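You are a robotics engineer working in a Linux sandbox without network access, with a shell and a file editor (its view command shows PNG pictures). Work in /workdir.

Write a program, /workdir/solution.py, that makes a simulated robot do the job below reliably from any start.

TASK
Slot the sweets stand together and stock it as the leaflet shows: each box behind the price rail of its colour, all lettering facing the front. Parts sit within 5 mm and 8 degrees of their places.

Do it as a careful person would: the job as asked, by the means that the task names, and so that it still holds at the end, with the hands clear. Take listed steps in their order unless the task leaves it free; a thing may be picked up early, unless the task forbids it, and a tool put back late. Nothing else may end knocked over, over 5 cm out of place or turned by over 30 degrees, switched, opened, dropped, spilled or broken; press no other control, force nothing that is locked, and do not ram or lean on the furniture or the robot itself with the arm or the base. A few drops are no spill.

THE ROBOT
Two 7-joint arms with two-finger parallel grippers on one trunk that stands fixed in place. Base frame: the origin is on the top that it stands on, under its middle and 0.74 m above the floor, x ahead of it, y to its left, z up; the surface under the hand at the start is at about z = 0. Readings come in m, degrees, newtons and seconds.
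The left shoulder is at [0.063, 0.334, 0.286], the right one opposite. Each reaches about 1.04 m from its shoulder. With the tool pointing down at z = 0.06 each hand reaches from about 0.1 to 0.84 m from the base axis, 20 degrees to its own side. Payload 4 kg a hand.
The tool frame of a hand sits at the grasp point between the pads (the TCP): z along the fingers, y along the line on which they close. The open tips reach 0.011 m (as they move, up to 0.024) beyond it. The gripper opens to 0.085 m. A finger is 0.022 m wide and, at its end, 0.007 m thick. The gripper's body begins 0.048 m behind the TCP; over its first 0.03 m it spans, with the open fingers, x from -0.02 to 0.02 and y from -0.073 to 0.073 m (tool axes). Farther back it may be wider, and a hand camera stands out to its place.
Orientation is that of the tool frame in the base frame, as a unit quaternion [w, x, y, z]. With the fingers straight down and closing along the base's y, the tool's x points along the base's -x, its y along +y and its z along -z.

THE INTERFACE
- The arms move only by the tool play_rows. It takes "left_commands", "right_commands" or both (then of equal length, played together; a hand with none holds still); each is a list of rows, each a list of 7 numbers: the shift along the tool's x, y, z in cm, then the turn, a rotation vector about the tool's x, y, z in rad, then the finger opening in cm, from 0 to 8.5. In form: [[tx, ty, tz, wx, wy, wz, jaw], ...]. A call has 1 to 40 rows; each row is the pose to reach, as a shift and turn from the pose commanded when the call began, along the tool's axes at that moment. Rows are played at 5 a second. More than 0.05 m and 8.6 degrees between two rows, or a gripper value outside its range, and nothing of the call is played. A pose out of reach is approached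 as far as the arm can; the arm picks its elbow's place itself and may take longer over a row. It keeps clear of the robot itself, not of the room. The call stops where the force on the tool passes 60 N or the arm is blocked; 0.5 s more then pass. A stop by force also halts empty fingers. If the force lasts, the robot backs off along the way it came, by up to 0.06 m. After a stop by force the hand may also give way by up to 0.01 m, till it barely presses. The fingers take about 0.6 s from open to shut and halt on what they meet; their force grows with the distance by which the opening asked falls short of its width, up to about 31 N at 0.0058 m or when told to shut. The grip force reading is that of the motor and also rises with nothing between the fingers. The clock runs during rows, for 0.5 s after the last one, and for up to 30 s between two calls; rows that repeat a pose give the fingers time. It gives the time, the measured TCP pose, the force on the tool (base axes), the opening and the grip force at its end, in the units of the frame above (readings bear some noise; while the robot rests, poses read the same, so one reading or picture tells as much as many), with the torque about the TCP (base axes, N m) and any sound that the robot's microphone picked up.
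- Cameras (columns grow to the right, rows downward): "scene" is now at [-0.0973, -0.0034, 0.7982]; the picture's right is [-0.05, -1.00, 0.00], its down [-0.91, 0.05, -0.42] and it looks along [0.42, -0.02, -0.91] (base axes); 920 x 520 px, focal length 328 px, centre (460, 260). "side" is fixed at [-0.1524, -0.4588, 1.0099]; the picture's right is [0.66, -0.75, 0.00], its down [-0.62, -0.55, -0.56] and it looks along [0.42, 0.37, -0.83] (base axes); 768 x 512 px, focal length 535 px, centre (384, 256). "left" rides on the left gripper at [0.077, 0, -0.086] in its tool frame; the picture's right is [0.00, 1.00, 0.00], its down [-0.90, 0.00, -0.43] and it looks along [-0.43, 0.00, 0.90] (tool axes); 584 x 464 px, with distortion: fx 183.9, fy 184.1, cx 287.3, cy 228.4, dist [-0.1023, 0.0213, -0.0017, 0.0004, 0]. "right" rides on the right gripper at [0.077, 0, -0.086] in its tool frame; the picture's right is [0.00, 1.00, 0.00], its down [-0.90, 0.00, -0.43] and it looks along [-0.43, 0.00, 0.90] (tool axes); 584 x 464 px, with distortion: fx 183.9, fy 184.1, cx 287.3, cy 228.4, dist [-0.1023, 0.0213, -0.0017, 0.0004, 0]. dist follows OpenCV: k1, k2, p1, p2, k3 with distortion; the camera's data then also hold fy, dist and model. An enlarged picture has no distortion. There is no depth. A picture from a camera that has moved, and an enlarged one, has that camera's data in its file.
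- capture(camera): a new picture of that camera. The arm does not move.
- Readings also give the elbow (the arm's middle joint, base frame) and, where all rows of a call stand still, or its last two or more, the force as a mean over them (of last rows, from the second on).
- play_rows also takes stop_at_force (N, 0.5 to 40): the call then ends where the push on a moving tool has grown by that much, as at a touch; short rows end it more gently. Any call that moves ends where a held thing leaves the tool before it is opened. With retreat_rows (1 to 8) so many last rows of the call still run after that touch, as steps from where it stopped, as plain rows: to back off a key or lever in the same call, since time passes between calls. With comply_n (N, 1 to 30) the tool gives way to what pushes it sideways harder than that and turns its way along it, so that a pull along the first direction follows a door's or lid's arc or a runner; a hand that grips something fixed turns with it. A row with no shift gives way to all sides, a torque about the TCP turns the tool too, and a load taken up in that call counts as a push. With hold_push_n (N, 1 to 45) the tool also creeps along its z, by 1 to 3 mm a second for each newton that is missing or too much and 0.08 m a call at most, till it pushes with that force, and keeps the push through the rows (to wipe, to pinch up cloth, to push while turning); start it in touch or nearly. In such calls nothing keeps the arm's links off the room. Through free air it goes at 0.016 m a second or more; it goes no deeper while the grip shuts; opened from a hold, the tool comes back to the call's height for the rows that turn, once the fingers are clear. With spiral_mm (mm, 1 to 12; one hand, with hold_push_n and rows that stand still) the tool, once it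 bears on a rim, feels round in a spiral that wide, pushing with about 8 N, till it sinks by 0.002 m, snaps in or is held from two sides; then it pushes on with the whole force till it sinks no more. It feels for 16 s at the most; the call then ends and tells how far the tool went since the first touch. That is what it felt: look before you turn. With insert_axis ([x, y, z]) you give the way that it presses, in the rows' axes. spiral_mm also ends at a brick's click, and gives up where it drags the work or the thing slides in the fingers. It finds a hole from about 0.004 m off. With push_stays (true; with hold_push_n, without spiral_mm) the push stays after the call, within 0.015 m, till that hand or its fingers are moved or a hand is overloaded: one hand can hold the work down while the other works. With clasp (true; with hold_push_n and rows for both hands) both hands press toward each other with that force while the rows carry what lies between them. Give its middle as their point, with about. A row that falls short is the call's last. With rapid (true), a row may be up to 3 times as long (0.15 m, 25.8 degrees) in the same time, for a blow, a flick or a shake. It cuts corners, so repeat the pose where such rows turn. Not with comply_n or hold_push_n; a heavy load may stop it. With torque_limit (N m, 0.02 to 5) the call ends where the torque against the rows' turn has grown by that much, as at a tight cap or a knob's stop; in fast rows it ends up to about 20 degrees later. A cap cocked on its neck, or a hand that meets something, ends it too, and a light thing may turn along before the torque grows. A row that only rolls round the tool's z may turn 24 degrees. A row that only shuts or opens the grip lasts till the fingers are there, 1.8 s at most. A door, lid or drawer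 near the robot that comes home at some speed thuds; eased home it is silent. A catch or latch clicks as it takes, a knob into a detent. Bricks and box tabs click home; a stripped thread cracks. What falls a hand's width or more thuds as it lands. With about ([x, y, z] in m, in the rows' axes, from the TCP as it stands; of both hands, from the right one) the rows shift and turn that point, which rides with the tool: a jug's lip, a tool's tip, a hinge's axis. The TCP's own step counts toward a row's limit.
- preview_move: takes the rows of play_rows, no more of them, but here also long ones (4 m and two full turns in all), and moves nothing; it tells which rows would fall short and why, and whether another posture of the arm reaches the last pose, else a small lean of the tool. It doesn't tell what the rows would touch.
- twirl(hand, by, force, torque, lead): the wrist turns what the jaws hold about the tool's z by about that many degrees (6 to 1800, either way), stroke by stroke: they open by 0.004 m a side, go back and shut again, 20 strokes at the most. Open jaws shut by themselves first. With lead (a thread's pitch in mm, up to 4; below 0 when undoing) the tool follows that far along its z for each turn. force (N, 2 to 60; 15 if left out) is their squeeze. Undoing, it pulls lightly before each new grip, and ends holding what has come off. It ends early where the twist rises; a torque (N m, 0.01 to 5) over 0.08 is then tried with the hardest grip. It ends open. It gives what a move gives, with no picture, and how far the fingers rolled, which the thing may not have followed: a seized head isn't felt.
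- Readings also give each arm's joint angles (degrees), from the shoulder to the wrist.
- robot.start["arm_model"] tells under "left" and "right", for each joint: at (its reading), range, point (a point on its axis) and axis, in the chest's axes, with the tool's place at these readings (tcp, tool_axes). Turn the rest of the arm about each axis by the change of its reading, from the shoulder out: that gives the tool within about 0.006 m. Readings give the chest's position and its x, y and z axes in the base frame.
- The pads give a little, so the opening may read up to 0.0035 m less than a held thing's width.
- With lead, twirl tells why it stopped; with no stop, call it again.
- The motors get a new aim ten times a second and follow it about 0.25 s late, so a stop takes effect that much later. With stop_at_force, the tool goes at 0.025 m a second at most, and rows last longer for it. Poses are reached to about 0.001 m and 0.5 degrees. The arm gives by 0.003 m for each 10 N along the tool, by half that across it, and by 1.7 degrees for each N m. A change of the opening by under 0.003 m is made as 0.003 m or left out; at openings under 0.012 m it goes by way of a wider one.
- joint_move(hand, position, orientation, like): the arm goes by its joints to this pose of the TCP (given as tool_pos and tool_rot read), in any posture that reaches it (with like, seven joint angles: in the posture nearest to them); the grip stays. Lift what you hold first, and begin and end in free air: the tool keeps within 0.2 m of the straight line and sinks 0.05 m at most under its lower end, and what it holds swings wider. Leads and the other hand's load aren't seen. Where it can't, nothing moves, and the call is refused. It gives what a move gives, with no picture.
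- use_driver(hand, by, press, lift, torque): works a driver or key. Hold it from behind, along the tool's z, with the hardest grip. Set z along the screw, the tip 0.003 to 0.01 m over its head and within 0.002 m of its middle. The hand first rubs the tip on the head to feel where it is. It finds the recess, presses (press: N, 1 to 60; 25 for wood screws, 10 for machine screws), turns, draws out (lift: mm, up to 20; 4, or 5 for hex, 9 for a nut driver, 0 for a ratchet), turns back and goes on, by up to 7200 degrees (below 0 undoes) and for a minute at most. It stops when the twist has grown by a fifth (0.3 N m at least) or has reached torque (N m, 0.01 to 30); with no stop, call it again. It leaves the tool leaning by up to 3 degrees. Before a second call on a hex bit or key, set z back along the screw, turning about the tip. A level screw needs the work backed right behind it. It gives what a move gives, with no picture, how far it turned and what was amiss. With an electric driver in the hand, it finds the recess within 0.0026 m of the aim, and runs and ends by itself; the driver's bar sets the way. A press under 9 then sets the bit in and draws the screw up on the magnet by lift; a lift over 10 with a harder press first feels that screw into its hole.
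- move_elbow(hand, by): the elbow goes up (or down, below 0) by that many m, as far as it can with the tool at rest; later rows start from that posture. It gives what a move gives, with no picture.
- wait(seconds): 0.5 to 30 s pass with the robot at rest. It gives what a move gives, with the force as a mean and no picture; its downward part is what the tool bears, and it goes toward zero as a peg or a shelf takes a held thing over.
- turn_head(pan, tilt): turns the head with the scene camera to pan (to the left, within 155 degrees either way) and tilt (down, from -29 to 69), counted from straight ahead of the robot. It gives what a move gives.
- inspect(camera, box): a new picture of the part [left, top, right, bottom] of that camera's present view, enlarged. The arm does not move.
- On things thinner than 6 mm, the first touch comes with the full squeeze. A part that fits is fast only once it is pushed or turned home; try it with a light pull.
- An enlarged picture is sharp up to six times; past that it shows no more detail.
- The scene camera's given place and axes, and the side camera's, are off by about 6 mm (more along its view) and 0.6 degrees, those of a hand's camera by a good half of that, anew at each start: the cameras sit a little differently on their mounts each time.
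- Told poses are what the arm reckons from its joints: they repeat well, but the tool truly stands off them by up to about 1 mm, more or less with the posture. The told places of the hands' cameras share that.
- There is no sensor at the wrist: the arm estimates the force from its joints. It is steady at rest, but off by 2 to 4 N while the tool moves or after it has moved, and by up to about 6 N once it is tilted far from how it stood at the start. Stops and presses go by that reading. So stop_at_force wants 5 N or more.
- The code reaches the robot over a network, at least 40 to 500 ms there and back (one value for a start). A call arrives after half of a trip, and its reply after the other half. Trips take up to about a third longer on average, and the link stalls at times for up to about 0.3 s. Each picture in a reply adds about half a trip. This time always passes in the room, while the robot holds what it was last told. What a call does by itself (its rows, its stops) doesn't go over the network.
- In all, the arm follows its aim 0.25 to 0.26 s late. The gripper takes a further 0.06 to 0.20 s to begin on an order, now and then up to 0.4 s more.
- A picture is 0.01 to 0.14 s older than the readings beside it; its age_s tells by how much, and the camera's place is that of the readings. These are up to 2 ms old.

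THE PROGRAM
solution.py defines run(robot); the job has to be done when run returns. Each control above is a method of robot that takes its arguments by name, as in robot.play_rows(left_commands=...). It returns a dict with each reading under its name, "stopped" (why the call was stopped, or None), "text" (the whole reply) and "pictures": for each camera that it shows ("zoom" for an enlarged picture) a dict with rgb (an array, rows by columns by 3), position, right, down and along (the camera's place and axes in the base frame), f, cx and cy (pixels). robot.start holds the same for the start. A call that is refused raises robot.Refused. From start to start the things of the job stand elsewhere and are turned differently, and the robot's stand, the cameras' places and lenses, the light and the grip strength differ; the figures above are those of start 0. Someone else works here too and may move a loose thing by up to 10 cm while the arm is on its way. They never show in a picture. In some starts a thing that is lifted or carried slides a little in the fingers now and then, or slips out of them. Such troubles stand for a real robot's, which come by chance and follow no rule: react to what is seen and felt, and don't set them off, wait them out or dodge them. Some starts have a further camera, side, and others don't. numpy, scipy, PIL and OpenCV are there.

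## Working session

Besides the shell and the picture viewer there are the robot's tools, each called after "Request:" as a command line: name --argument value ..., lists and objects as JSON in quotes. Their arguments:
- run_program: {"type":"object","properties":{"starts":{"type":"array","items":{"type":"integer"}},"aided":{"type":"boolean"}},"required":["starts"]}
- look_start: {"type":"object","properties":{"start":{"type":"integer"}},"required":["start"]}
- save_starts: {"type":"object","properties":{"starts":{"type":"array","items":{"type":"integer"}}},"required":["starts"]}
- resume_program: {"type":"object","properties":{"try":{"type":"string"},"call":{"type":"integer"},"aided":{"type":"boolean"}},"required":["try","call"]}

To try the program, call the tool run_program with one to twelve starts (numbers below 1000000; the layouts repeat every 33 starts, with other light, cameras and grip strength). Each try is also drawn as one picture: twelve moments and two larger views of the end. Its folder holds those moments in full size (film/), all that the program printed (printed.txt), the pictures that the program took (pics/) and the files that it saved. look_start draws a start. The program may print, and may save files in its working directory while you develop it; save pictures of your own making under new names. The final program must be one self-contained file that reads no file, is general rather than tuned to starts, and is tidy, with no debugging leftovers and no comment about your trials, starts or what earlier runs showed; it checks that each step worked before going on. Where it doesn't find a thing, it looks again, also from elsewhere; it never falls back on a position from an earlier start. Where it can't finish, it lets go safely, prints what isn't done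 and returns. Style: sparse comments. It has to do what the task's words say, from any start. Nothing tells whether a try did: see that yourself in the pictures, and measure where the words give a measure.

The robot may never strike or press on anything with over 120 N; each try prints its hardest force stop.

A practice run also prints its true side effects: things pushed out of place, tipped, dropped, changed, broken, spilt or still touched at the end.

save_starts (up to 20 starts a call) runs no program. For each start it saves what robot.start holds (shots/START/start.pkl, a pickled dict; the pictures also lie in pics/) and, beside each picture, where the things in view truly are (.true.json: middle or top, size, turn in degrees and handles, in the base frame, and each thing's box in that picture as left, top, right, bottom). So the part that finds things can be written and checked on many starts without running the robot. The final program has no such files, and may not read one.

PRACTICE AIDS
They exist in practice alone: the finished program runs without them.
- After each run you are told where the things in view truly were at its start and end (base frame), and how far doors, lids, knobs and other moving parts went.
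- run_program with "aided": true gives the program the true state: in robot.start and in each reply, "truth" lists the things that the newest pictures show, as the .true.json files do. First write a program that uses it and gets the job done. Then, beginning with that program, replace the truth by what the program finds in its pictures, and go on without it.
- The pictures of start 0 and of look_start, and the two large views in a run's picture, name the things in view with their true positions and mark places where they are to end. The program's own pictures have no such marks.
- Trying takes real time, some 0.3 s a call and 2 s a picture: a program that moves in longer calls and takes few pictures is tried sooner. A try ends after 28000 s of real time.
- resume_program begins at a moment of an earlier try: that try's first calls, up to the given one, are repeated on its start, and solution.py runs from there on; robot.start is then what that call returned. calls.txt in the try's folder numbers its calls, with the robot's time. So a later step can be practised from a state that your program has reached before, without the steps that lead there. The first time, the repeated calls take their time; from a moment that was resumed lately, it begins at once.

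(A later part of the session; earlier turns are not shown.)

```bash
cd /workdir; cat src/p4_plan.py
```

```text
# ---------------------------------------------------------------- planning

HOVER = 60.
Way = namedtuple('Way', 'cost goal lean posture')
TILTS = ((0, 0.), (15, 2.), (-15, 2.), (30, 5.), (-30, 5.), (45, 10.), (-45, 10.))


def along_y(offsets, heights):
    return [((0, y, z), abs(y) / 12 + 2 * i) for y in offsets for i, z in enumerate(heights)]


# For each kind: the closing axis, the width there, openings to come with, the one to leave with, fingertip spots.
HOLDS = {
    'side': [(Y, 8, (24,), 22, [((34, 0, 78), 0), ((29, 0, 76), 1), ((40, 0, 80), 1), ((-12, 0, 46), 8)], 0)],
    'shelf': [(X, 56, (70, 64), 66, along_y((0, 18, -18, 36, -36, 54, -54, 70, -70), (-2.5, 2.5, 6.)), 0)],
    'header': [(X, 5, (22,), 18, along_y((0, 30, -30, 60, -60), (28, 38)), 0)],
    'rail': [(X, 4, (20, 14), 13, along_y((0, 20, -20, 40, -40, 60, -60, 72, -72), (12,)), 0)],
    'box': [(Y, 40, (54, 47), 48, along_y((0,), (28, 34, 42)), 0), (X, 30, (44, 37), 37, along_y((0,), (36, 44)), 6)],
}
# Further holds, from any side, on parts that have fallen: the closing axis, the width there, spots midway in the part.
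LENGTHWISE = (0, 24, -24, 48, -48, 70, -70)
SPARE_HOLDS = {
    'side': [(X, 22, [(POST_X, 0, 125), (POST_X, 0, 155)]), (Z, 66, [(-35, 0, 33)]), (Z, 45, [(-72, 0, 22.5)]),
             (Y, 8, [(x, 0, 18) for x in (-80, -30, 30, 80)] + [(88, 0, 70), (88, 0, 150)])],
    'shelf': [(axis, width, [(0, y, 6) for y in (*LENGTHWISE, 92, -92)]) for axis, width in ((X, 56), (Z, 12))],
    'header': [(Z, 62, [(0, y, 31) for y in LENGTHWISE]), (X, 5, [(0, y, 31) for y in (*LENGTHWISE, 95, -95)])],
    'rail': [(axis, width, [(0, y, 13) for y in LENGTHWISE]) for axis, width in ((Z, 26), (X, 4))],
    'box': [(axis, width, [(0, 0, z) for z in (15, 28, 41)]) for axis, width in ((Y, 40), (X, 30))] + [(Z, 56, [(0, 0, 28)])],
}


class Grasp:
    """A pose of the tool in a part's frame: its fingertips at the spot, coming along down and then tilted."""

    def __init__(self, spot, axis, down, tilt, width, openings, release, cost, askew=0):
        R = np.array([np.cross(axis, down), axis, down]).T
        self.G = pose(spot) @ turn(axis, tilt) @ pose(R=R) @ shift(z=-tip_reach(width))
        self.width, self.openings, self.release, self.cost, self.askew = width, openings, release, cost, askew


def grasps(kind):
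    for axis, width, openings, release, spots, extra in HOLDS[kind]:
        for (spot, price), (tilt, toll), sign in itertools.product(spots, TILTS, (1, -1)):
            lift = 9 * np.sin(np.radians(abs(tilt))) if kind in ('shelf', 'rail') else 0
            yield Grasp(spot + lift * Z, sign * axis, -Z, tilt, width, openings, release, extra + price + toll)


def spare_grasps(kind):
    """Thin parts that lean are also taken askew, by two opposite corners of their section."""
    shape = SHAPES[kind]
    for axis, width, spots in SPARE_HOLDS[kind]:
        for down, spot, (tilt, toll), sign in itertools.product((X, Y, Z, -X, -Y, -Z), spots, TILTS, (1, -1)):
            half = abs(down) @ shape.size / 2
            if down @ axis or abs(tilt) > 6 * half:
                continue
            depth = min(half - .4, 5) - 11 * np.sin(np.radians(abs(tilt))) * (half < 14)
            cost = norm(spot - shape.centre) / 16 + toll * (1 + 2 * (half < 5))
            for short in (0, 3, 8, 11) if half > 12 else (0, 3 if half > 5 else 1.2):
                yield Grasp(spot + (depth - short) * down, sign * axis, down, tilt, width, (width + 14, width + 8), width + 12,
                            cost + short * (1 + 4 * (half < 5)))
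            for askew, short in itertools.product((8, -8, 16, -16, 24, -24), (0, 1, 2)) if half < 7 else ():
                R = turn(np.cross(down, axis), askew)[:3, :3]
                across = width * (R @ axis @ axis) + 2 * half * abs(R @ axis @ down)
                tips = spot + (depth - short) * down + np.sign(askew) * (width * axis - across * R @ axis) / 2
                yield Grasp(tips, sign * R @ axis, R @ down, tilt, across, (across + 14, across + 8), width + 12,
                            cost + 3 + abs(askew) / 8 + 2 * short, abs(askew))


GRASPS = {kind: sorted(grasps(kind), key=lambda g: g.cost) for kind in HOLDS}
SPARE_GRASPS = {kind: sorted(spare_grasps(kind), key=lambda g: g.cost) for kind in HOLDS}


class Room:
    """What an arm has to keep clear of."""

    def __init__(self, solid, spheres, clutter, right_limit):
        self.solid, self.spheres, self.clutter, self.right_limit = solid, spheres, clutter, right_limit

    def hand_gap(self, hand, enough=8.):
        gap = min(hand.gap(self.solid, enough), hand.gap_to_spheres(self.spheres) - 8, hand.corners()[:, 2].min() + 3)
        near = self.clutter[norm(self.clutter[:, :2] - hand.c[:, :2].mean(0), axis=1) < 150]
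        return min(gap, hand.distance(near).min(initial=np.inf))

    def arm_gaps(self, arm, q):
        S = arm.kin.spheres(q)
        moving, outer = S[:, 10:].reshape(-1, 4), S[:, 22:].reshape(-1, 4)
        return np.r_[(self.solid.distance(moving[:, :3]) - moving[:, 3]).min(1), sphere_gaps(moving, self.spheres),
                     sphere_gaps(outer, S[0, :9]), (moving[:, 1:3] - moving[:, 3:]).min(0) - (self.right_limit, 0)]


def own_gap(arm, q, hand):
    return hand.gap_to_spheres(arm.kin.spheres(q)[0, :9])


def stances(arm, room, T, up, width):
    """Postures that hover over the tool pose T and can come straight down to it, with their costs."""
    if not arm.kin.spans(T):
        return []
    high = arm.kin.postures(pose(HOVER * up) @ T)
    if not len(high) or own_gap(arm, high[0], hand_solid(width).at([T, pose(HOVER * up) @ T])) < 14:
        return []
    low, ok = arm.kin.solve(T, high)
    margin = np.minimum(arm.kin.margin(high), arm.kin.margin(low))
    out = []
    for a, b, spare in zip(high[ok], low[ok], margin[ok]):
        gap = room.arm_gaps(arm, [a, b]).min() if spare > 4 else 0
        if gap > 12:
            out.append((max(0, 22 - spare) / 2 + abs(a[2]) / 25 + max(0, 45 - gap) / 6 + max(0, 18 - abs(b[5])) / 3, a))
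    return out


def travel(a, b):
    return abs(a - b).max() / 50


class Plan:
    """How an arm takes a part, and the seat that it is for or else the place where it is set aside."""

    def __init__(self, cost, part, arm, grasp, opening, pick, way):
        self.cost, self.part, self.arm, self.grasp, self.opening, self.pick = cost, part, arm, grasp, opening, pick
        self.way, self.seat, self.rest = way, None, None


def crowding(gap):
    return 1.5 * max(0, 6 - gap)


def upward(part, grasp):
    """The way in which a part is lifted."""
    if not part.fallen():
        return part.T[:3, 2]
    closing = (part.T @ grasp.G)[:3, 1]
    return unit(Z - closing[2] * closing)


def pick_gap(room, part, grasp, opening):
    T, up = part.T @ grasp.G, upward(part, grasp)
    hand = hand_solid(opening).at([pose(h * up) @ T for h in (0, 25, HOVER)])
    if hand.gap(part.solid(), 3.) < 2.9:
        return 0
    return room.hand_gap(Solid.join([hand, hand_solid(grasp.width).at(T)]).at(shift(z=2. * part.fallen())))


def place_gap(room, T, grasp):
    way = [shift(z=h) @ T for h in (0, 25, HOVER)]
    return room.hand_gap(Solid.join([hand_solid(grasp.release).at(way), hand_solid(grasp.width).at(T)]))


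def hands_gap(part, G, held, grasp):
    """The gap between a hand that holds the part at G and one that takes it over by the grasp."""
    taking = hand_solid(grasp.openings[0]).at([grasp.G @ shift(z=-h) for h in (0, 25, HOVER)])
    if norm(apply(G, WRIST) - apply(grasp.G, WRIST)) < 260 or taking.gap(part.shape.solid, 3.) < 2.9:
        return 0
    giving = hand_solid(held.release).at([G @ shift(z=-h) for h in (0, 25, HOVER)])
    return Solid.join([giving, hand_solid(held.width).at(G)]).gap(
        Solid.join([taking, hand_solid(grasp.width).at(grasp.G)]), 14.)


def best_place(arm, room, goals, grasp, G, starts, least=2.5):
    """The cheapest way to one of the goals for a part that is held at G."""
    options = []
    for goal, leans in goals:
        for lean in leans:
            T = goal @ turn(Y, -lean) @ G
            gap = place_gap(room, T, grasp) if T[2, 2] < -.55 else 0
            if gap > least:
                blind = 6 * (T[0, 0] > .3)
                options += [Way(crowding(gap) + blind + cost + min(travel(a, b) + c for c, a in starts), goal, lean, b)
                            for cost, b in stances(arm, room, T, Z, grasp.release)]
                break
    return min(options, key=lambda way: way.cost, default=None)


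def best_plan(part, choice, rooms, tolls, onward, banned):
    """The cheapest way for an arm to take the part by a grasp of the choice; onward prices the rest of the way."""
    best, found = None, 0
    for grasp in choice:
        if best and (grasp.cost + 2 > best.cost or found > 8):
            break
        T = part.T @ grasp.G
        for arm, room in rooms.items():
            if T[2, 2] > -.6 or grasp.askew and abs(T[2, 1]) > .17 or (arm, grasp) in banned or not arm.kin.spans(T):
                continue
            gap, opening = max((min(pick_gap(room, part, grasp, w), 6) - 1.5 * i, w)
                               for i, w in enumerate(grasp.openings))
            if gap < (2. if opening == grasp.openings[0] else .5):
                continue
            picks = [(c + travel(arm.q, q) / 2, q) for c, q in stances(arm, room, T, upward(part, grasp), opening)]
            way = onward(arm, room, grasp, picks) if picks else None
            if way:
                found += 1
                cost = grasp.cost + crowding(gap) + way.cost + tolls[arm]
                if not best or cost < best.cost:
                    pick = min(picks, key=lambda p: p[0] + travel(p[1], way.posture))[1]
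                    best = Plan(cost, part, arm, grasp, opening, pick, way)
    return best


def escapes(part, room):
    """Level shifts that a part is free to make and that leave room for the fingers, the short and roomy ones first."""
    solid, scenery, found = part.solid(), room.solid, []
    tall = scenery.corners()[:, 2].reshape(-1, 8).max(1) > solid.corners()[:, 2].min() + 3
    walls = Solid(scenery.c[tall], scenery.R[tall], scenery.h[tall])
    holds = [hand_solid(g.openings[0]).at(shift(z=2) @ part.T @ g.G) for g in SPARE_GRASPS[part.kind]
             if (part.T @ g.G)[2, 2] < -.8 and not g.askew][:120:3]
    for angle in range(0, 360, 10):
        for length in range(20, 201, 20):
            move = turn(Z, angle)[:3, 0] * length
            if solid.at([pose(move * (1 - k / length)) for k in (0, 10)]).gap(walls) < min(solid.gap(walls), 0) - 2:
                break
            roomy = np.mean([hand.at(pose(move)).gap(walls, 8.) > 7 for hand in holds] or [0])
            found += [(length / 100 - np.sqrt(roomy) + RANDOM.uniform(0, .5), move)] * bool(roomy)
    return [move for _, move in sorted(found, key=lambda r: r[0])]


def presses(arm, room, part, move):
    """Costs, hovering postures and tool poses for pressing on the top of a part while it makes the move."""
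    solid, hand, found = part.solid(), hand_solid(0), []
    middle, along = np.average(solid.c, 0, solid.h.prod(1)), part.T[:3, part.shape.size.argmax()]
    for offset, aside in itertools.product((0, 35, -35, 65, -65), (0, 7, -7)):
        top = middle + offset * along + aside * unit(np.cross(Z, along)) + 300 * Z
        spot = top - 400 * Z * solid.entry(top, (top - 400 * Z)[None])[0]
        for (tilt, toll), yaw in itertools.product(TILTS[:5], range(0, 360, 30) if spot[2] > 0 else ()):
            lift = 11 * np.sin(np.radians(abs(tilt)))
            T = flat(*spot + lift * Z, yaw + np.degrees(np.arctan2(*along[1::-1]))) @ turn(Y, 180 + tilt) @ shift(z=-tip_reach(0))
            way = [shift(z=h) @ pose(k * move) @ T for h, k in ((HOVER, 0), (25, 0), (3, 0), (3, .3), (3, .6), (3, 1), (30, 1))]
            if arm.kin.spans(T) and (gap := room.hand_gap(hand.at(way))) > 2.5:
                for cost, q in stances(arm, room, T, Z, 0):
                    end, ok = arm.kin.solve(way[-2], q)
                    if ok[0] and arm.kin.margin(end)[0] > 8 and room.arm_gaps(arm, end).min() > 12:
                        found.append((cost + toll + crowding(gap) + abs(offset) / 12 + travel(arm.q, q) / 2, q, T))
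        if len(found) > 20:
            break
    return found


def sweep_gaps(arm, room, q):
    """The least gap to each obstacle over the postures."""
    T = arm.kin.forward(q)[0]
    load = [hand_solid(max(arm.width, arm.jaw))] + ([arm.held.shape.solid.at(arm.grip)] if arm.held else [])
    hand = Solid.join(load).at(T)
    return np.r_[hand.gaps(room.solid, 30.), hand.distance(room.spheres[:, :3]).min(0) - room.spheres[:, 3] - 5,
                 hand.corners()[:, 1:].min(0) - (room.right_limit, 12), own_gap(arm, q[0], hand), room.arm_gaps(arm, q)]


def free_swing(arm, room, a, b, least=8.):
    """Whether the swing keeps well off each obstacle, or at any rate as far as its ends do."""
    q = np.linspace(a, b, int(abs(a - b).max() / 2.5) + 2)
    ends = sweep_gaps(arm, room, q[[0, -1]])
    return ends.min() >= least and (sweep_gaps(arm, room, q) >= np.minimum(22, ends - 2)).all()


def legs(arm, a, b):
    """The swing from a to b, cut so that the tool keeps near a straight line on each leg."""
    P = arm.kin.forward(np.linspace(a, b, 13))[0][:, :3, 3]
    stray = norm(P - np.linspace(P[0], P[-1], 13), axis=1).max()
    if stray < 140 and P[:, 2].min() > min(P[0, 2], P[-1, 2]) - 30:
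        return [b]
    return legs(arm, a, (a + b) / 2) + legs(arm, (a + b) / 2, b)


def glide(arm, room, postures):
    """Rows that follow the swing as far as the arm is fit for them, and whether they will do in place of it."""
    stops = [arm.q, *postures]
    q = np.vstack([np.linspace(a, b, int(abs(a - b).max() * 2) + 2) for a, b in zip(stops, stops[1:])])
    T = arm.kin.forward(q)[0]
    turns = Rotation.from_matrix(T[:-1, :3, :3].transpose(0, 2, 1) @ T[1:, :3, :3]).magnitude()
    done = np.cumsum(np.r_[0, np.maximum(norm(np.diff(T[:, :3, 3], axis=0), axis=1) / 40, np.degrees(turns) / 7.2)])
    n = int(np.ceil(done[-1]))
    picks = np.searchsorted(done, done[-1] * (np.arange(n) + .5) / n).tolist() + [len(q) - 1]
    way = [arm.q]
    for i in picks:
        nearest, ok = arm.kin.solve(T[i], way[-1])
        if not ok[0] or arm.kin.margin(nearest)[0] < 4 or room.arm_gaps(arm, nearest).min() < 8:
            return list(T[picks[:len(way) - 1]]), False
        way.append(nearest[0])
    way = np.array(way)
    return list(T[picks]), (abs(way[-1] - q[-1]).max() < 22 and arm.kin.margin(way).min() > 12
                            and abs(np.diff(way, axis=0)).max() < 16 and room.arm_gaps(arm, way).min() > 35)


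def raised(arm, room, q):
    """Heights to which the hand can rise straight from the posture, with the postures there."""
    out, T = [(0, q)], arm.kin.forward(q)[0][0]
    for h in (50, 100, 160, 230, 300):
        higher, ok = arm.kin.solve(shift(z=h) @ T, out[-1][1])
        pair = np.linspace(out[-1][1], higher[0], 4)
        if not ok[0] or arm.kin.margin(higher)[0] < 5 or \
                (sweep_gaps(arm, room, pair) < np.minimum(8, sweep_gaps(arm, room, pair[:1]) - 1.5)).any():
            break
        out.append((h, higher[0]))
    return out


def route(arm, room, goal):
    """How far to rise first, the postures to swing through, and how far to sink at the end."""
    if free_swing(arm, room, arm.q, goal):
        return 0, legs(arm, arm.q, goal), 0
    pairs = sorted(itertools.product(raised(arm, room, arm.q), raised(arm, room, goal)), key=lambda p: p[0][0] + p[1][0])
    for least in (8., -np.inf):
        for (rise, a), (sink, b) in pairs:
            if free_swing(arm, room, a, b, least):
                return rise, legs(arm, a, b), sink
    for attempt in range(300):
        (rise, a), (sink, b) = pairs[-1 - RANDOM.integers(min(len(pairs), 8))]
        mix = RANDOM.uniform(size=7)
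        via = (a * mix + b * (1 - mix) + RANDOM.uniform(size=7) * (0, -30, 0, -25, 0, 25, 0)
               + RANDOM.normal(size=7) * attempt / 12)
        if arm.kin.margin(via)[0] > 5 and sweep_gaps(arm, room, via[None]).min() > 25 \
                and free_swing(arm, room, a, via, -np.inf) and free_swing(arm, room, via, b, -np.inf):
            return rise, legs(arm, a, via) + legs(arm, via, b), sink
    raise Setback(f'no free way for the {arm.name} arm')
```

```bash
cd /workdir; head -c 29000 src/p5_job.py
```

```text
# ---------------------------------------------------------------- the job

RACK_TOP, RACK_PITCH = 18., 44.
RACK = Solid.of((-155, 101, -126, 126, 0, RACK_TOP))
RACK_LEVEL = Solid.of((-2000, 2000, -2000, 2000, 0, RACK_TOP))
KIT = [('header', 'yellow', 1), *[('rail', c, 1) for c in ROW_COLOURS], ('side', 'tan', 2), ('shelf', 'white', 3),
       *[('box', c, 3) for c in ROW_COLOURS]]
# Likely errors along and about a part's axes: where it lies, in the fingers, and on its seat.
LYING = {'side': (6, 5, 1, 1.5, .4, 2), 'shelf': (5, 6, 5, 3, 8, 2.5), 'header': (5, 8, 1, .4, 2, 2),
         'rail': (6, 10, 1, .4, 3, 2.5), 'box': (8, 8, .8, .3, .3, 8), 'fallen': (6, 6, 0, 0, 0, 3)}
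PLAY = {'side': (.5, .4, 0, 1, 0, .15), 'shelf': (.5, .8, 0, 0, 0, .25), 'header': (.6, .8, 0, 0, 1.5, .3),
        'rail': (.4, .5, 0, 0, 3, .25), 'box': (.8, .8, 0, 0, 0, 1.5)}
# The things behind the work: where to look for each, from the base, and how far round.
PROPS = {'carton': (flat(210, -360, 0, 0), (40, 40, 0, 0, 0, 8)), 'leaflet': (shift(115, 355) @ turn(Y, 25), (85, 60, 0, 0, 3, 12))}
# How far sideways and outward the hand leans to look at the base.
STATIONS = ((.3, .15), (0, .45), (-.3, .15), (0, -.1))
# Places to look at, from the base.
HAUNTS = ((-150, 330), (-150, -330), (-230, 0), (-340, 440), (-340, -440), (60, 330), (60, -330), (190, 0))


def hand_eye(told, seen, rough):
    """The camera's offset and the base's pose that best explain the views of the base, and each view's misfit."""
    def errors(v):
        base = rough @ twist(v[6:])
        rows = [untwist(inv(base) @ A @ twist(v[:6]) @ B) / (.4, .4, .5, .1, .1, .08) for A, B in zip(told, seen)]
        return np.r_[np.ravel(rows), v[:6] / (4, 4, 4, .5, .5, .5), base[2, 3] / .5, base[2, :2] / .001]

    v = np.zeros(12)
    for _ in range(4):
        e = errors(v)
        J = np.array([errors(v + d) - e for d in 1e-3 * np.eye(12)]).T / 1e-3
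        v -= np.linalg.lstsq(J, e, rcond=None)[0]
    return twist(v[:6]), rough @ twist(v[6:]), abs(errors(v)[:-9]).reshape(-1, 6).max(1)


class Seat:
    """A place in the stand: it rests on supports, and the part enters it by depth."""

    def __init__(self, name, kind, colour, supports, spot, depth):
        self.name, self.kind, self.colour = name, kind, colour
        self.supports, self.spot, self.depth = supports, np.array(spot, float), depth
        self.part = None

    def goal(self):
        frames = [s.part.T for s in self.supports]
        if len(frames) == 1:
            return frames[0] @ shift(*self.spot)
        left, right = (apply(T, self.spot + (0, 0, self.depth)) for T in frames)
        y = unit(left - right)
        x = unit(np.cross(y, Z))
        return pose((left + right) / 2, np.array([x, y, np.cross(x, y)]).T) @ shift(z=-self.depth)

    def goals(self):
        leans = (0, 2.5, 4, 5) if self.kind == 'rail' else (0,)
        return [(self.goal() @ turn(Z, a), leans) for a in ((0, 180) if self.kind == 'box' else (0,))]

    def nearest(self, T):
        return min((goal for goal, _ in self.goals()), key=lambda goal: apart(goal, T)[1])

    def error(self, T):
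        return untwist(inv(self.nearest(T)) @ T)

    def holds(self, T):
        error = self.error(T)
        return abs(error[:3]).max() < 3.5 and (abs(error[3:]) < 7 + 2 * np.array(PLAY[self.kind][3:])).all()

    def takes(self, part):
        return (part.kind, part.colour) == (self.kind, self.colour)

    def ready(self):
        return not self.part and all(s.part for s in self.supports)

    def spare(self):
        """By how much two supports stand too far apart."""
        if len(self.supports) == 1:
            return 0.
        left, right = (apply(s.part.T, self.spot + (0, 0, self.depth)) for s in self.supports)
        return norm(left - right) - 2 * SIDE_Y


def leaflet(base):
    """The seats in the order of the leaflet's steps."""
    foot = Seat('base', 'base', 'yellow', [], (0, 0, 0), 0)
    foot.part = base
    sides = [Seat(f'{name} side', 'side', 'tan', [foot], (0, y, BASE_TOP - SLOT_DEPTH), SLOT_DEPTH)
             for name, y in zip(HANDS, (SIDE_Y, -SIDE_Y))]
    shelves = [Seat(f'{name} shelf', 'shelf', 'white', sides, (x, 0, z), TAB_HEIGHT)
               for name, x, z in zip(('lowest', 'middle', 'top'), STEP_X, STEP_Z)]
    header = Seat('header', 'header', 'yellow', sides, (POST_X, 0, HEADER_FOOT), 15.)
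    rows = list(zip(ROW_COLOURS, shelves))[::-1]
    rails = [Seat(f'{colour} rail', 'rail', colour, [shelf], (GROOVE_X, 0, SHELF_TOP - GROOVE_DEPTH), GROOVE_DEPTH)
             for colour, shelf in rows]
    boxes = [Seat(f'{name} {colour} box', 'box', colour, [shelf], (POCKET_X, y, SHELF_TOP - POCKET_DEPTH), POCKET_DEPTH)
             for colour, shelf in rows for name, y in (('left', POCKET_PITCH), ('middle', 0), ('right', -POCKET_PITCH))]
    return sides + shelves + [header] + rails + boxes


def patch(centre, x, y, z=(0, 60)):
    return np.array(list(itertools.product((-x, 0, x), (-y, 0, y), z))) + (*centre[:2], 0)


class Bench:
    """What is known of the things on the table, and the means to get about and to look for them."""

    def __init__(self, robot):
        self.body = Body(robot)
        self.base = self.rack = None
        self.parts, self.props, self.seats = [], [], []
        self.clutter = np.zeros((0, 3))
        self.vacated, self.last_seen = [], {}
        self.backdrop, self.right_limit = Solid.of(), -np.inf

    # ------------------------------------------------------------ what is known

    def stand(self):
        return [self.base] + [p for p in self.parts if p.seat]

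    def steady(self):
        return [p for p in self.stand() if p.kind in ('base', 'shelf')]

    def level(self):
        """Sets right what cannot change: the base lies flat and each part rests on its supports."""
        fix = flat(*self.base.T[:2, 3], 0, heading(self.base.T)) @ inv(self.base.T)
        errors = {seat: seat.error(seat.part.T) for seat in self.seats if seat.part}
        for part in self.stand():
            part.T = fix @ part.T
        for seat, error in errors.items():
            seat.part.T = seat.nearest(seat.part.T) @ twist(error * np.greater(PLAY[seat.kind], 0))

    def outlines(self, views, parts):
        return [Outline(view, part, self.scenery(part)) for view in views for part in parts]

    def loose(self):
        held = [arm.held for arm in self.body.arms]
        return [p for p in self.parts if not p.seat and p not in held]

    def lose(self, part):
        note('  lost', part, np.round(part.centre()))  #D
        self.parts.remove(part)
        self.last_seen[part.kind, part.colour] = part.T
        if part.seat:
            part.seat.part = None

    def lacking(self):
        return [(kind, colour) for kind, colour, count in KIT
                for _ in range(count - sum((p.kind, p.colour) == (kind, colour) for p in self.parts))]

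    def scenery(self, *without):
        solids = [p.solid() for p in [self.base] + self.parts + self.props if p not in without]
        if self.rack is not None:
            solids.append(RACK.at(self.rack))
        return Solid.join(solids)

    def fence(self):
        """Behind the work stand the leaflet, a carton and the wall: room that the arms keep out of."""
        x, y = self.base.T[:2, 3]

        def behind(kind, least, gap):
            return max([x + least] + [p.solid().corners()[:, 0].max() + gap for p in self.loose() if p.kind == kind])
        zones = {'leaflet': Solid.of((0, 150, 130, 640, 0, 320)).at(shift(behind('shelf', 50, 28), y, 0) @ turn(Y, 18)),
                 'carton': Solid.of((behind('side', 125, 56), x + 370, y - 520, y - 240, 0, 135)),
                 'wall': Solid.of((x + 350, x + 500, y - 900, y + 900, 0, 1200))}
        zones.update({p.kind: p.solid().grown(4) for p in self.props})
        self.backdrop = Solid.join(zones.values())
        self.right_limit = min(y - 625, -440)

    def room(self, arm, *without, other=None):
        mate = self.body.other(arm)
        q = mate.q if other is None else other
        T = mate.kin.forward(q)[0]
        solids = [MAST_PLATE, self.backdrop, hand_solid(mate.width).at(T)]
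        if mate.held:
            solids.append(mate.held.shape.solid.at(T @ mate.grip))
        if self.base:
            solids.append(self.scenery(arm.held, mate.held, *without))
        return Room(Solid.join(solids), np.vstack([MAST, mate.kin.spheres(q)[0]]), self.clutter, self.right_limit)

    # ------------------------------------------------------------ getting about

    def go(self, arm, q):
        body, room = self.body, self.room(arm)
        for _ in range(4):
            if abs(arm.q - q).max() < 22 and sum(apart(arm.T, arm.kin.forward(q)[0][0])) < 4:
                return
            rise, postures, sink = route(arm, room, q)
            if rise and not body.move(arm, shift(z=rise) @ arm.aim, 30):
                raise Setback('the way up is blocked')
            rows, fit = glide(arm, room, postures)
            note('route', arm.name, rise, len(postures), sink, np.round(q), 'rows %d' % len(rows) if fit else 'joints')  #D
            try:
                while postures and not fit:
                    body.swing(arm, postures[0])
                    postures.pop(0)
            except Refusal:
                rows = glide(arm, room, postures)[0]
                body.play(arm, rows[:len(rows) // 2 + 2])
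                continue
            if fit and not body.play(arm, rows) or sink and not body.move(arm, shift(z=-sink) @ arm.aim, 25):
                raise Setback(f'the way of the {arm.name} arm is blocked')
            return
        raise Setback(f'the {arm.name} arm does not get there')

    def rest(self, arm, lean=25):
        self.go(arm, arm.rest(lean))

    def rest_both(self):
        for arm in sorted(self.body.arms, key=lambda a: -a.T[2, 3]):
            self.rest(arm)

    def viewpoint(self, arm, P, distance, aside=0., unlike=(), leans=(.15, .45, .8, -.3, -.7)):
        """A posture from which the arm's camera shows the points P."""
        target, room = P.mean(0), self.room(arm)
        out = unit((target - arm.kin.points[1]) * (1, 1, 0))
        hand, options = hand_solid(arm.width), []
        for i, lean in enumerate(leans):
            z = unit(lean * out + aside * np.cross(Z, out) - Z)
            x = unit(np.cross(np.cross(z, out), z))
            for a in range(0, 360, 30):
                T = pose(target - distance * z, np.array([x, np.cross(z, x), z]).T) @ turn(Z, a) @ shift(-60, 0, 86)
                eye = (T @ self.body.mounts[arm.name])[:3, 3]
                for q in arm.kin.postures(T)[:3 * (T[0, 3] > 80)]:
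                    if arm.kin.margin(q)[0] > 10 and sweep_gaps(arm, room, q[None]).min() > 28:
                        blocked = np.mean(spheres_hide(np.vstack([room.spheres, arm.kin.spheres(q)[0]]), eye, P)
                                          | hand.at(T).hides(eye, P))
                        wish = travel(arm.q, q) - min([apart(T, other)[1] - 100 for other in unlike], default=0) / 12
                        options.append((i + 12 * blocked + abs(q[2]) / 40 + wish, q))
            if options and min(o[0] for o in options) < i + 5:
                break
        if not options:
            raise Setback(f'the {arm.name} hand has no view of that place')
        return min(options, key=lambda o: o[0])[1]

    def peer(self, arm, P, distance, **wishes):
        self.rest(self.body.other(arm))
        self.go(arm, self.viewpoint(arm, P, distance, **wishes))
        return self.body.look(arm.name, P)

    def encircle(self, P, distance, count=3):
        """Views of the points from several sides, by the nearer hand as far as it gets there."""
        views = []
        for arm in sorted(self.body.arms, key=lambda arm: norm(arm.kin.points[1] - P.mean(0))):
            for wishes in ({'aside': .6}, {'aside': -.6}, {'leans': (.8, -.7, .3, 0)}):
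                with suppress(Setback):
                    views.append(self.peer(arm, P, distance, **wishes))
                if len(views) == count:
                    return views
        return views

    # ------------------------------------------------------------ finding things

    def find_base(self):
        body = self.body
        for name in ('scene', *HANDS):
            view = body.look(name, patch((380, 0), 260, 480))
            found = detect(view, 'base', 'yellow', (50, 800, -600, 600), Solid.of(), None, 2)
            keep('base', view, [r[0] for r in found], found)  #D
            for part, share, amount in sorted(found, key=lambda r: -r[2]):
                if share > .5 and amount > 70:
                    return part
        raise Setback('the base is not in sight')

    def fit(self, views, parts, freedom, spread, enough=.75, blurs=(2., 1.2, .7), reaches=(2., 1.2, .8)):
        """Refines a freedom; where the parts then agree poorly, searches the spread for something better."""
        refine(self.outlines(views, parts), [freedom], reaches)
        result = agreement(self.outlines(views, parts))
        if result[0] < enough:
            poses, v = [member.T for member in freedom.members], freedom.v.copy()
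            search(self.outlines(views, parts), freedom, spread, blurs)
            found, freedom.v = freedom.v, np.zeros(6)
            refine(self.outlines(views, parts), [freedom], reaches)
            freedom.v += found
            better = agreement(self.outlines(views, parts))
            if better[0] > result[0] + .05 and better[1] > 12:
                return better
            for member, T in zip(freedom.members, poses):
                member.T = T
            freedom.v = v
        return result

    def register(self, view, spread):
        """Corrects a view's pose by the stand."""
        parts, before = self.steady(), self.base.T
        result = self.fit([view], parts, Freedom(parts, spread, before), spread)
        back = before @ inv(self.base.T)
        for member in parts + [view]:
            member.T = back @ member.T
        return result

    def anchor(self, view):
        """Follows the stand in a view from the head, which stays put; tells whether the stand is found."""
        self.level()
        before, eye = self.base.T, view.T
        share, amount = self.register(view, (4, 4, 3, .2, .2, .5))
        for reach in (15, 40, 110, 110, 110):
            if share < .55:
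                view.T = eye
                spread = (reach, reach, 0, 0, 0, 5 + reach / 4)
                blurs = (2 + reach / 20, 1.5 + reach / 40, 2, 1)
                self.fit([view], self.steady(), Freedom(self.stand(), spread, self.base.T), spread, .55, blurs)
                share, amount = self.register(view, (3, 3, 3, .2, .2, .5))
        found = share > .55 and amount > 30
        T = eye @ inv(view.T) @ self.base.T
        T = flat(*T[:2, 3], 0, heading(T))
        moved, turned = apart(before, T)
        note('  anchor', np.round((share, amount, moved, turned), 2))  #D
        fix = (T if found and (moved > 2.5 or turned > .6) else before) @ inv(self.base.T)
        for member in self.stand() + [view]:
            member.T = fix @ member.T
        return found

    def calibrate(self, arm):
        """Finds how the hand's camera sits, from four unlike views of the base that agree."""
        poses, sights, rough = [], [], self.base.T
        for i, (aside, lean) in enumerate(STATIONS * 3):
            x, y = rough[:2, 3]
            view = self.peer(arm, apply(rough, patch((0, 0), 135, 145, (0, BASE_TOP))), 310,
                             aside=aside, unlike=poses[-3:], leans=(lean, .15, .45, .8))
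            poses.append(arm.T)
            for base, share, amount in detect(view, 'base', 'yellow', (x - 250, x + 250, y - 250, y + 250),
                                              Solid.of(), None, 1):
                keep('calibration', view, [base], (share, amount))  #D
                if share > .66 - .01 * i and amount > 80:
                    sights.append((view.told, inv(view.T) @ base.T))
                    rough = base.T
            if len(sights) == 4:
                offset, T, misfits = hand_eye(*zip(*sights), rough)
                note('calibration', arm.name, untwist(offset), untwist(T), round(misfits.max(), 1))  #D
                if misfits.max() < 1.2 + .35 * i:
                    self.body.cameras[arm.name].offset, self.base.T = offset, T
                    return
                sights.pop(misfits.argmax() if misfits.max() < 12 else 0)
        raise Setback(f'the {arm.name} camera does not show the base well')

    def sightings(self, view, kind, colour, count):
        x, y = self.base.T[:2, 3]
        known = [self.base] + self.parts
        scenery = Solid.join([p.solid() for p in known] + [RACK_LEVEL] * (kind in ('header', 'rail', 'side')))
        if kind == 'side':
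            slots = () if self.rack is None else (self.rack @ shift(RACK_PITCH * i, 0, 6) for i in (1, 2))
            return [settle(kind, colour, T @ turn(Z, a), view, scenery) for T in slots for a in (-90, 90)]
        ignored = Solid.join(p.solid() for p in known if p.colour == colour or (p.kind, colour) == ('header', 'red'))
        return detect(view, kind, colour, (-160, x + 150, y - 640, y + 640), scenery, ignored, count + 1)

    def take_stock(self, views):
        """Adds the parts that the views show and that are not known yet; tells which kinds are still lacking."""
        had = len(self.parts)  #D
        for kind, colour, _ in KIT:
            count = self.lacking().count((kind, colour))
            found = [(amount * share ** 2 * min(view.scale(part.centre()), 1.2), part)
                     for view in (views if count else ())
                     for part, share, amount in self.sightings(view, kind, colour, count)
                     if share > .5 and amount > .12 * len(part.shape.points)]
            for merit, part in sorted(found, key=lambda r: -r[0]):
                if count and part.solid().gap(Solid.join(p.solid() for p in [self.base] + self.parts)) > -3.:
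                    self.parts.append(part)
                    note('found', part, np.round(untwist(part.T), 1), round(merit))  #D
                    count -= 1
                    if kind == 'header' and self.rack is None:
                        self.rack = flat(*part.T[:2, 3], 0, heading(part.T))
        for v in views * (len(self.parts) != had or bool(self.lacking())): keep('stock', v, self.parts, self.lacking(), self)  #D
        return self.lacking()

    def find_props(self, views):
        """Measures the things behind the work, where the views show them better than earlier ones."""
        for kind, (place, spread) in PROPS.items():
            known = [p for p in self.props if p.kind == kind]
            prop, others = Part(kind, 'white', self.base.T @ place), self.scenery(*known)
            for scale, blurs in ((1, (8, 5, 3, 2)), (.12, (2, 1.2, .7))):
                freedom = Freedom([prop], np.multiply(spread, scale ** np.repeat((1, .6), 3)), pose(prop.T[:3, 3]))
                outlines = [Outline(view, prop, others) for view in views]
                search(outlines, freedom, freedom.sigma, blurs)
                refine(outlines, [freedom])
            share, prop.amount = agreement(outlines)
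            note('prop', kind, untwist(inv(self.base.T) @ prop.T), round(share, 2), round(prop.amount))  #D
            if share > .45 and prop.amount > max([30] + [p.amount for p in known]):
                self.props = [p for p in self.props if p not in known] + [prop]
        self.fence()

    def stand_view(self, top=120):
        return self.body.look('scene', apply(self.base.T, np.vstack([patch((0, 0), 150, 160, (0, 120)),
                                                                     patch((POST_X, 0), 0, 120, [top])])))

    def scene_views(self):
        self.rest_both()
        x, y = self.base.T[:2, 3]
        return [self.body.look('scene', patch((x - 150, y + side * 260), 300, 400)) for side in (1, -1)]

    def calibrate_head(self):
        self.rest_both()
        view = self.stand_view()
        for _ in range(3):
            share, amount = self.register(view, (14, 14, 14, .6, .6, 1.5))
            note('scene', share, amount, untwist(inv(view.told) @ view.T))  #D
            if share > .6:
                self.body.cameras['scene'].offset = inv(view.told) @ view.T
                return
        raise Setback('the head camera does not show the base well')

    def survey(self):
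        body = self.body
        self.parts, self.props, self.rack = [], [], None
        self.rest_both()
        body.face_table()
        self.base = self.find_base()
        self.fence()
        views = []
        for arm, side in zip(body.arms, (1, -1)):
            self.calibrate(arm)
            x, y = self.base.T[:2, 3]
            views.append(self.peer(arm, patch((x - 150, y + side * 330), 200, 260), 450))
        self.level()
        self.calibrate_head()
        overview = self.scene_views() + views
        self.take_stock(overview)
        for offset in HAUNTS:
            if self.lacking():
                self.take_stock(self.encircle(patch(self.base.T[:2, 3] + offset, 230, 230), 440, 1))
        self.rest_both()
        self.find_props([body.look('scene', patch(self.base.T[:2, 3] + (200, 50), 120, 560, (0, 250)))] + overview)
        self.clutter = np.vstack([self.timber(view) for view in views])
        self.seats = leaflet(self.base)

    def track(self, part, view):
        before = part.T
        share, amount = locate(part, view, self.scenery(part), LYING['fallen' if part.fallen() else part.kind])
        note('  track', part, np.round((share, amount), 2), untwist(inv(before) @ part.T))  #D
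        if share < .5:
            part.T = before
        return share >= .5

    def in_view(self, part, view):
        """The share of the part's edge points that the view should show."""
        return len(Outline(view, part, self.scenery(part)).points) / len(part.shape.points)

    def follow(self, views, parts):
        """Follows loose parts in the views, and forgets those that are gone."""
        for part in parts:
            near = [v for v in views if norm(v.eye - part.centre()) < 400 or part.shape.size.min() > 10]
            shown = sorted((v for v in near if self.in_view(part, v) > .25), key=lambda v: -v.scale(part.centre()))
            if shown and not any(self.track(part, view) for view in shown):
                self.lose(part)

    def timber(self, view):
        """Points of the wooden frame that the shelves lie on."""
        shelves = Solid.join(p.solid() for p in self.loose() if p.kind == 'shelf')
        if not len(shelves.c):
            return np.zeros((0, 3))
        (x0, y0, _), (x1, y1, _) = shelves.corners().min(0) - 40, shelves.corners().max(0) + 40
        wood = view.from_above(view.tone('tan') * view.open_mask(self.scenery()), 11, (x0, x1, y0, y1), 3.) > .22
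        i, j = np.nonzero(cv2.morphologyEx(np.uint8(wood), cv2.MORPH_OPEN, np.ones((2, 2), np.uint8), anchor=(0, 0)))
        P = np.c_[x0 + 3. * i, y0 + 3. * j, np.full(len(i), 9.)]
        return P[shelves.distance(P).min(0) < 40]

    # ------------------------------------------------------------ finding a part that has gone astray

    def alike(self, colour):
        """The known things that show the colour."""
        solids = [p.solid() for p in [self.base] + self.parts + self.props if p.colour == colour or p in self.props
                  or (p.kind, colour) in (('header', 'red'), ('header', 'tan'), ('base', 'tan'))]
        if colour == 'red':
            solids.append(Solid.of((-110, -100, -85, 85, BASE_TOP - 1, BASE_TOP)).at(self.base.T))
        if colour == 'tan' and self.rack is not None:
            solids.append(RACK.at(self.rack))
        return Solid.join(solids)

    def discover(self, kind, colour, views, P, likely, least):
        """The part that best explains what the views show round the points and that isn't known yet."""
        if len(views) < 2:
            return None
        area, scenery = np.c_[P.min(0), P.max(0)][:2].ravel(), self.scenery()
        alike = {c: self.alike(c) for c in [colour] + ['red'] * (kind == 'header')}
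        traces = [Traces(view, alike, area, scenery) for view in views]
        kindred, found = [p for p in self.parts if p.kind == kind], []
        shape, clouds = SHAPES[kind], lumps(traces, area, 3)
        seeds = [strewn(lump) for lump in clouds + 2 * clouds[:1]]
        if norm(likely[:2, 3] - P.mean(0)[:2]) < 150:
            seeds[1:1] = [toppled(shape, likely) for _ in range(3)]
        for poses in [None] + seeds:
            starts = [likely] if poses is None else coverings(traces, shape, poses)
            part, share, amount = pick_out(kind, colour, views, starts, scenery, likely)
            note('  discover', kind, colour, np.round(part.centre()), round(share, 2), round(amount))  #D
            if share > least and amount > .2 * len(part.shape.points) and not any(part.doubles(p) for p in kindred):
                found.append((part, share, amount))
                if share > .75 and amount > .45 * len(part.shape.points):
                    break
        best = max(found, key=merit, default=[None])[0]
        for v in views: keep('discover', v, [best] * bool(best), best and untwist(best.T), self)  #D
        return best

    def seek(self, kind, colour):
        """Looks for a part however it lies, first where it was last, and then measures it from close by."""
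        last = self.last_seen.get((kind, colour), self.base.T)
        for spot in [apply(last, SHAPES[kind].centre)[:2], *(self.base.T[:2, 3] + HAUNTS)]:
            P = patch(spot, 270, 270)
            self.rest_both()
            views = [self.body.look('scene', P)] + self.encircle(P, 470, 2)
            self.find_props(views)
            part = self.discover(kind, colour, views, P, last, .55)
            if not part:
                self.follow(views, self.loose())
                part = self.discover(kind, colour, views, P, last, .55)
            if part:
                P = part.shape.solid.grown(35).at(part.T).corners()
                self.parts.append(part)
                close = self.encircle(P, 260)
                self.parts.remove(part)
                part = self.discover(kind, colour, close, P, part.T, .62)
            if part:
                others, part.stray = self.loose(), True
                self.parts.append(part)
                self.follow(views + close, others)
                return part
        raise Setback(f'a {colour} {kind} is not to be found')

    def sits(self, part, views):
        """Whether the views show the part in its seat, with its lettering the right way round."""
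        before, play = part.T, Freedom([part], np.add(PLAY[part.kind], (.6, .6, .6, .6, .6, .3)))
        share, amount = self.fit(views, [part], play, 2 * play.sigma + (0, 0, part.seat.depth, 2, 2, 0), .8)
        orient(part, views, self.scenery(part), part.T, trust=.06)
        note('  sits', part.seat.name, round(share, 2), round(amount), part.seat.error(part.T))  #D
        found, part.T = part.T, before
        return share > .45 and part.seat.holds(found)

    def find_stand(self):
        self.rest_both()
        view = self.stand_view(max(120, *(p.solid().corners()[:, 2].max() for p in self.stand())))
        if not self.anchor(view):
            raise Setback('the stand is not in sight')
        return view

    def audit(self):
        """Checks the parts that lie uppermost in the stand, from close by where the head leaves a doubt."""
        view = self.find_stand()
        bearing = {s for seat in self.seats if seat.part for s in seat.supports}
        doubtful = [p for p in self.parts if p.seat and p.seat not in bearing and not self.sits(p, [view])]
        keep('audit', view, self.stand(), [str(p) for p in doubtful], self)  #D
        if doubtful:
            views = self.encircle(Solid.join(p.solid() for p in self.stand()).corners(), 330)
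            for view in views:
                self.register(view, (4, 4, 4, .3, .3, .4))
            for part in doubtful:
                if not self.sits(part, views):
                    self.lose(part)
```

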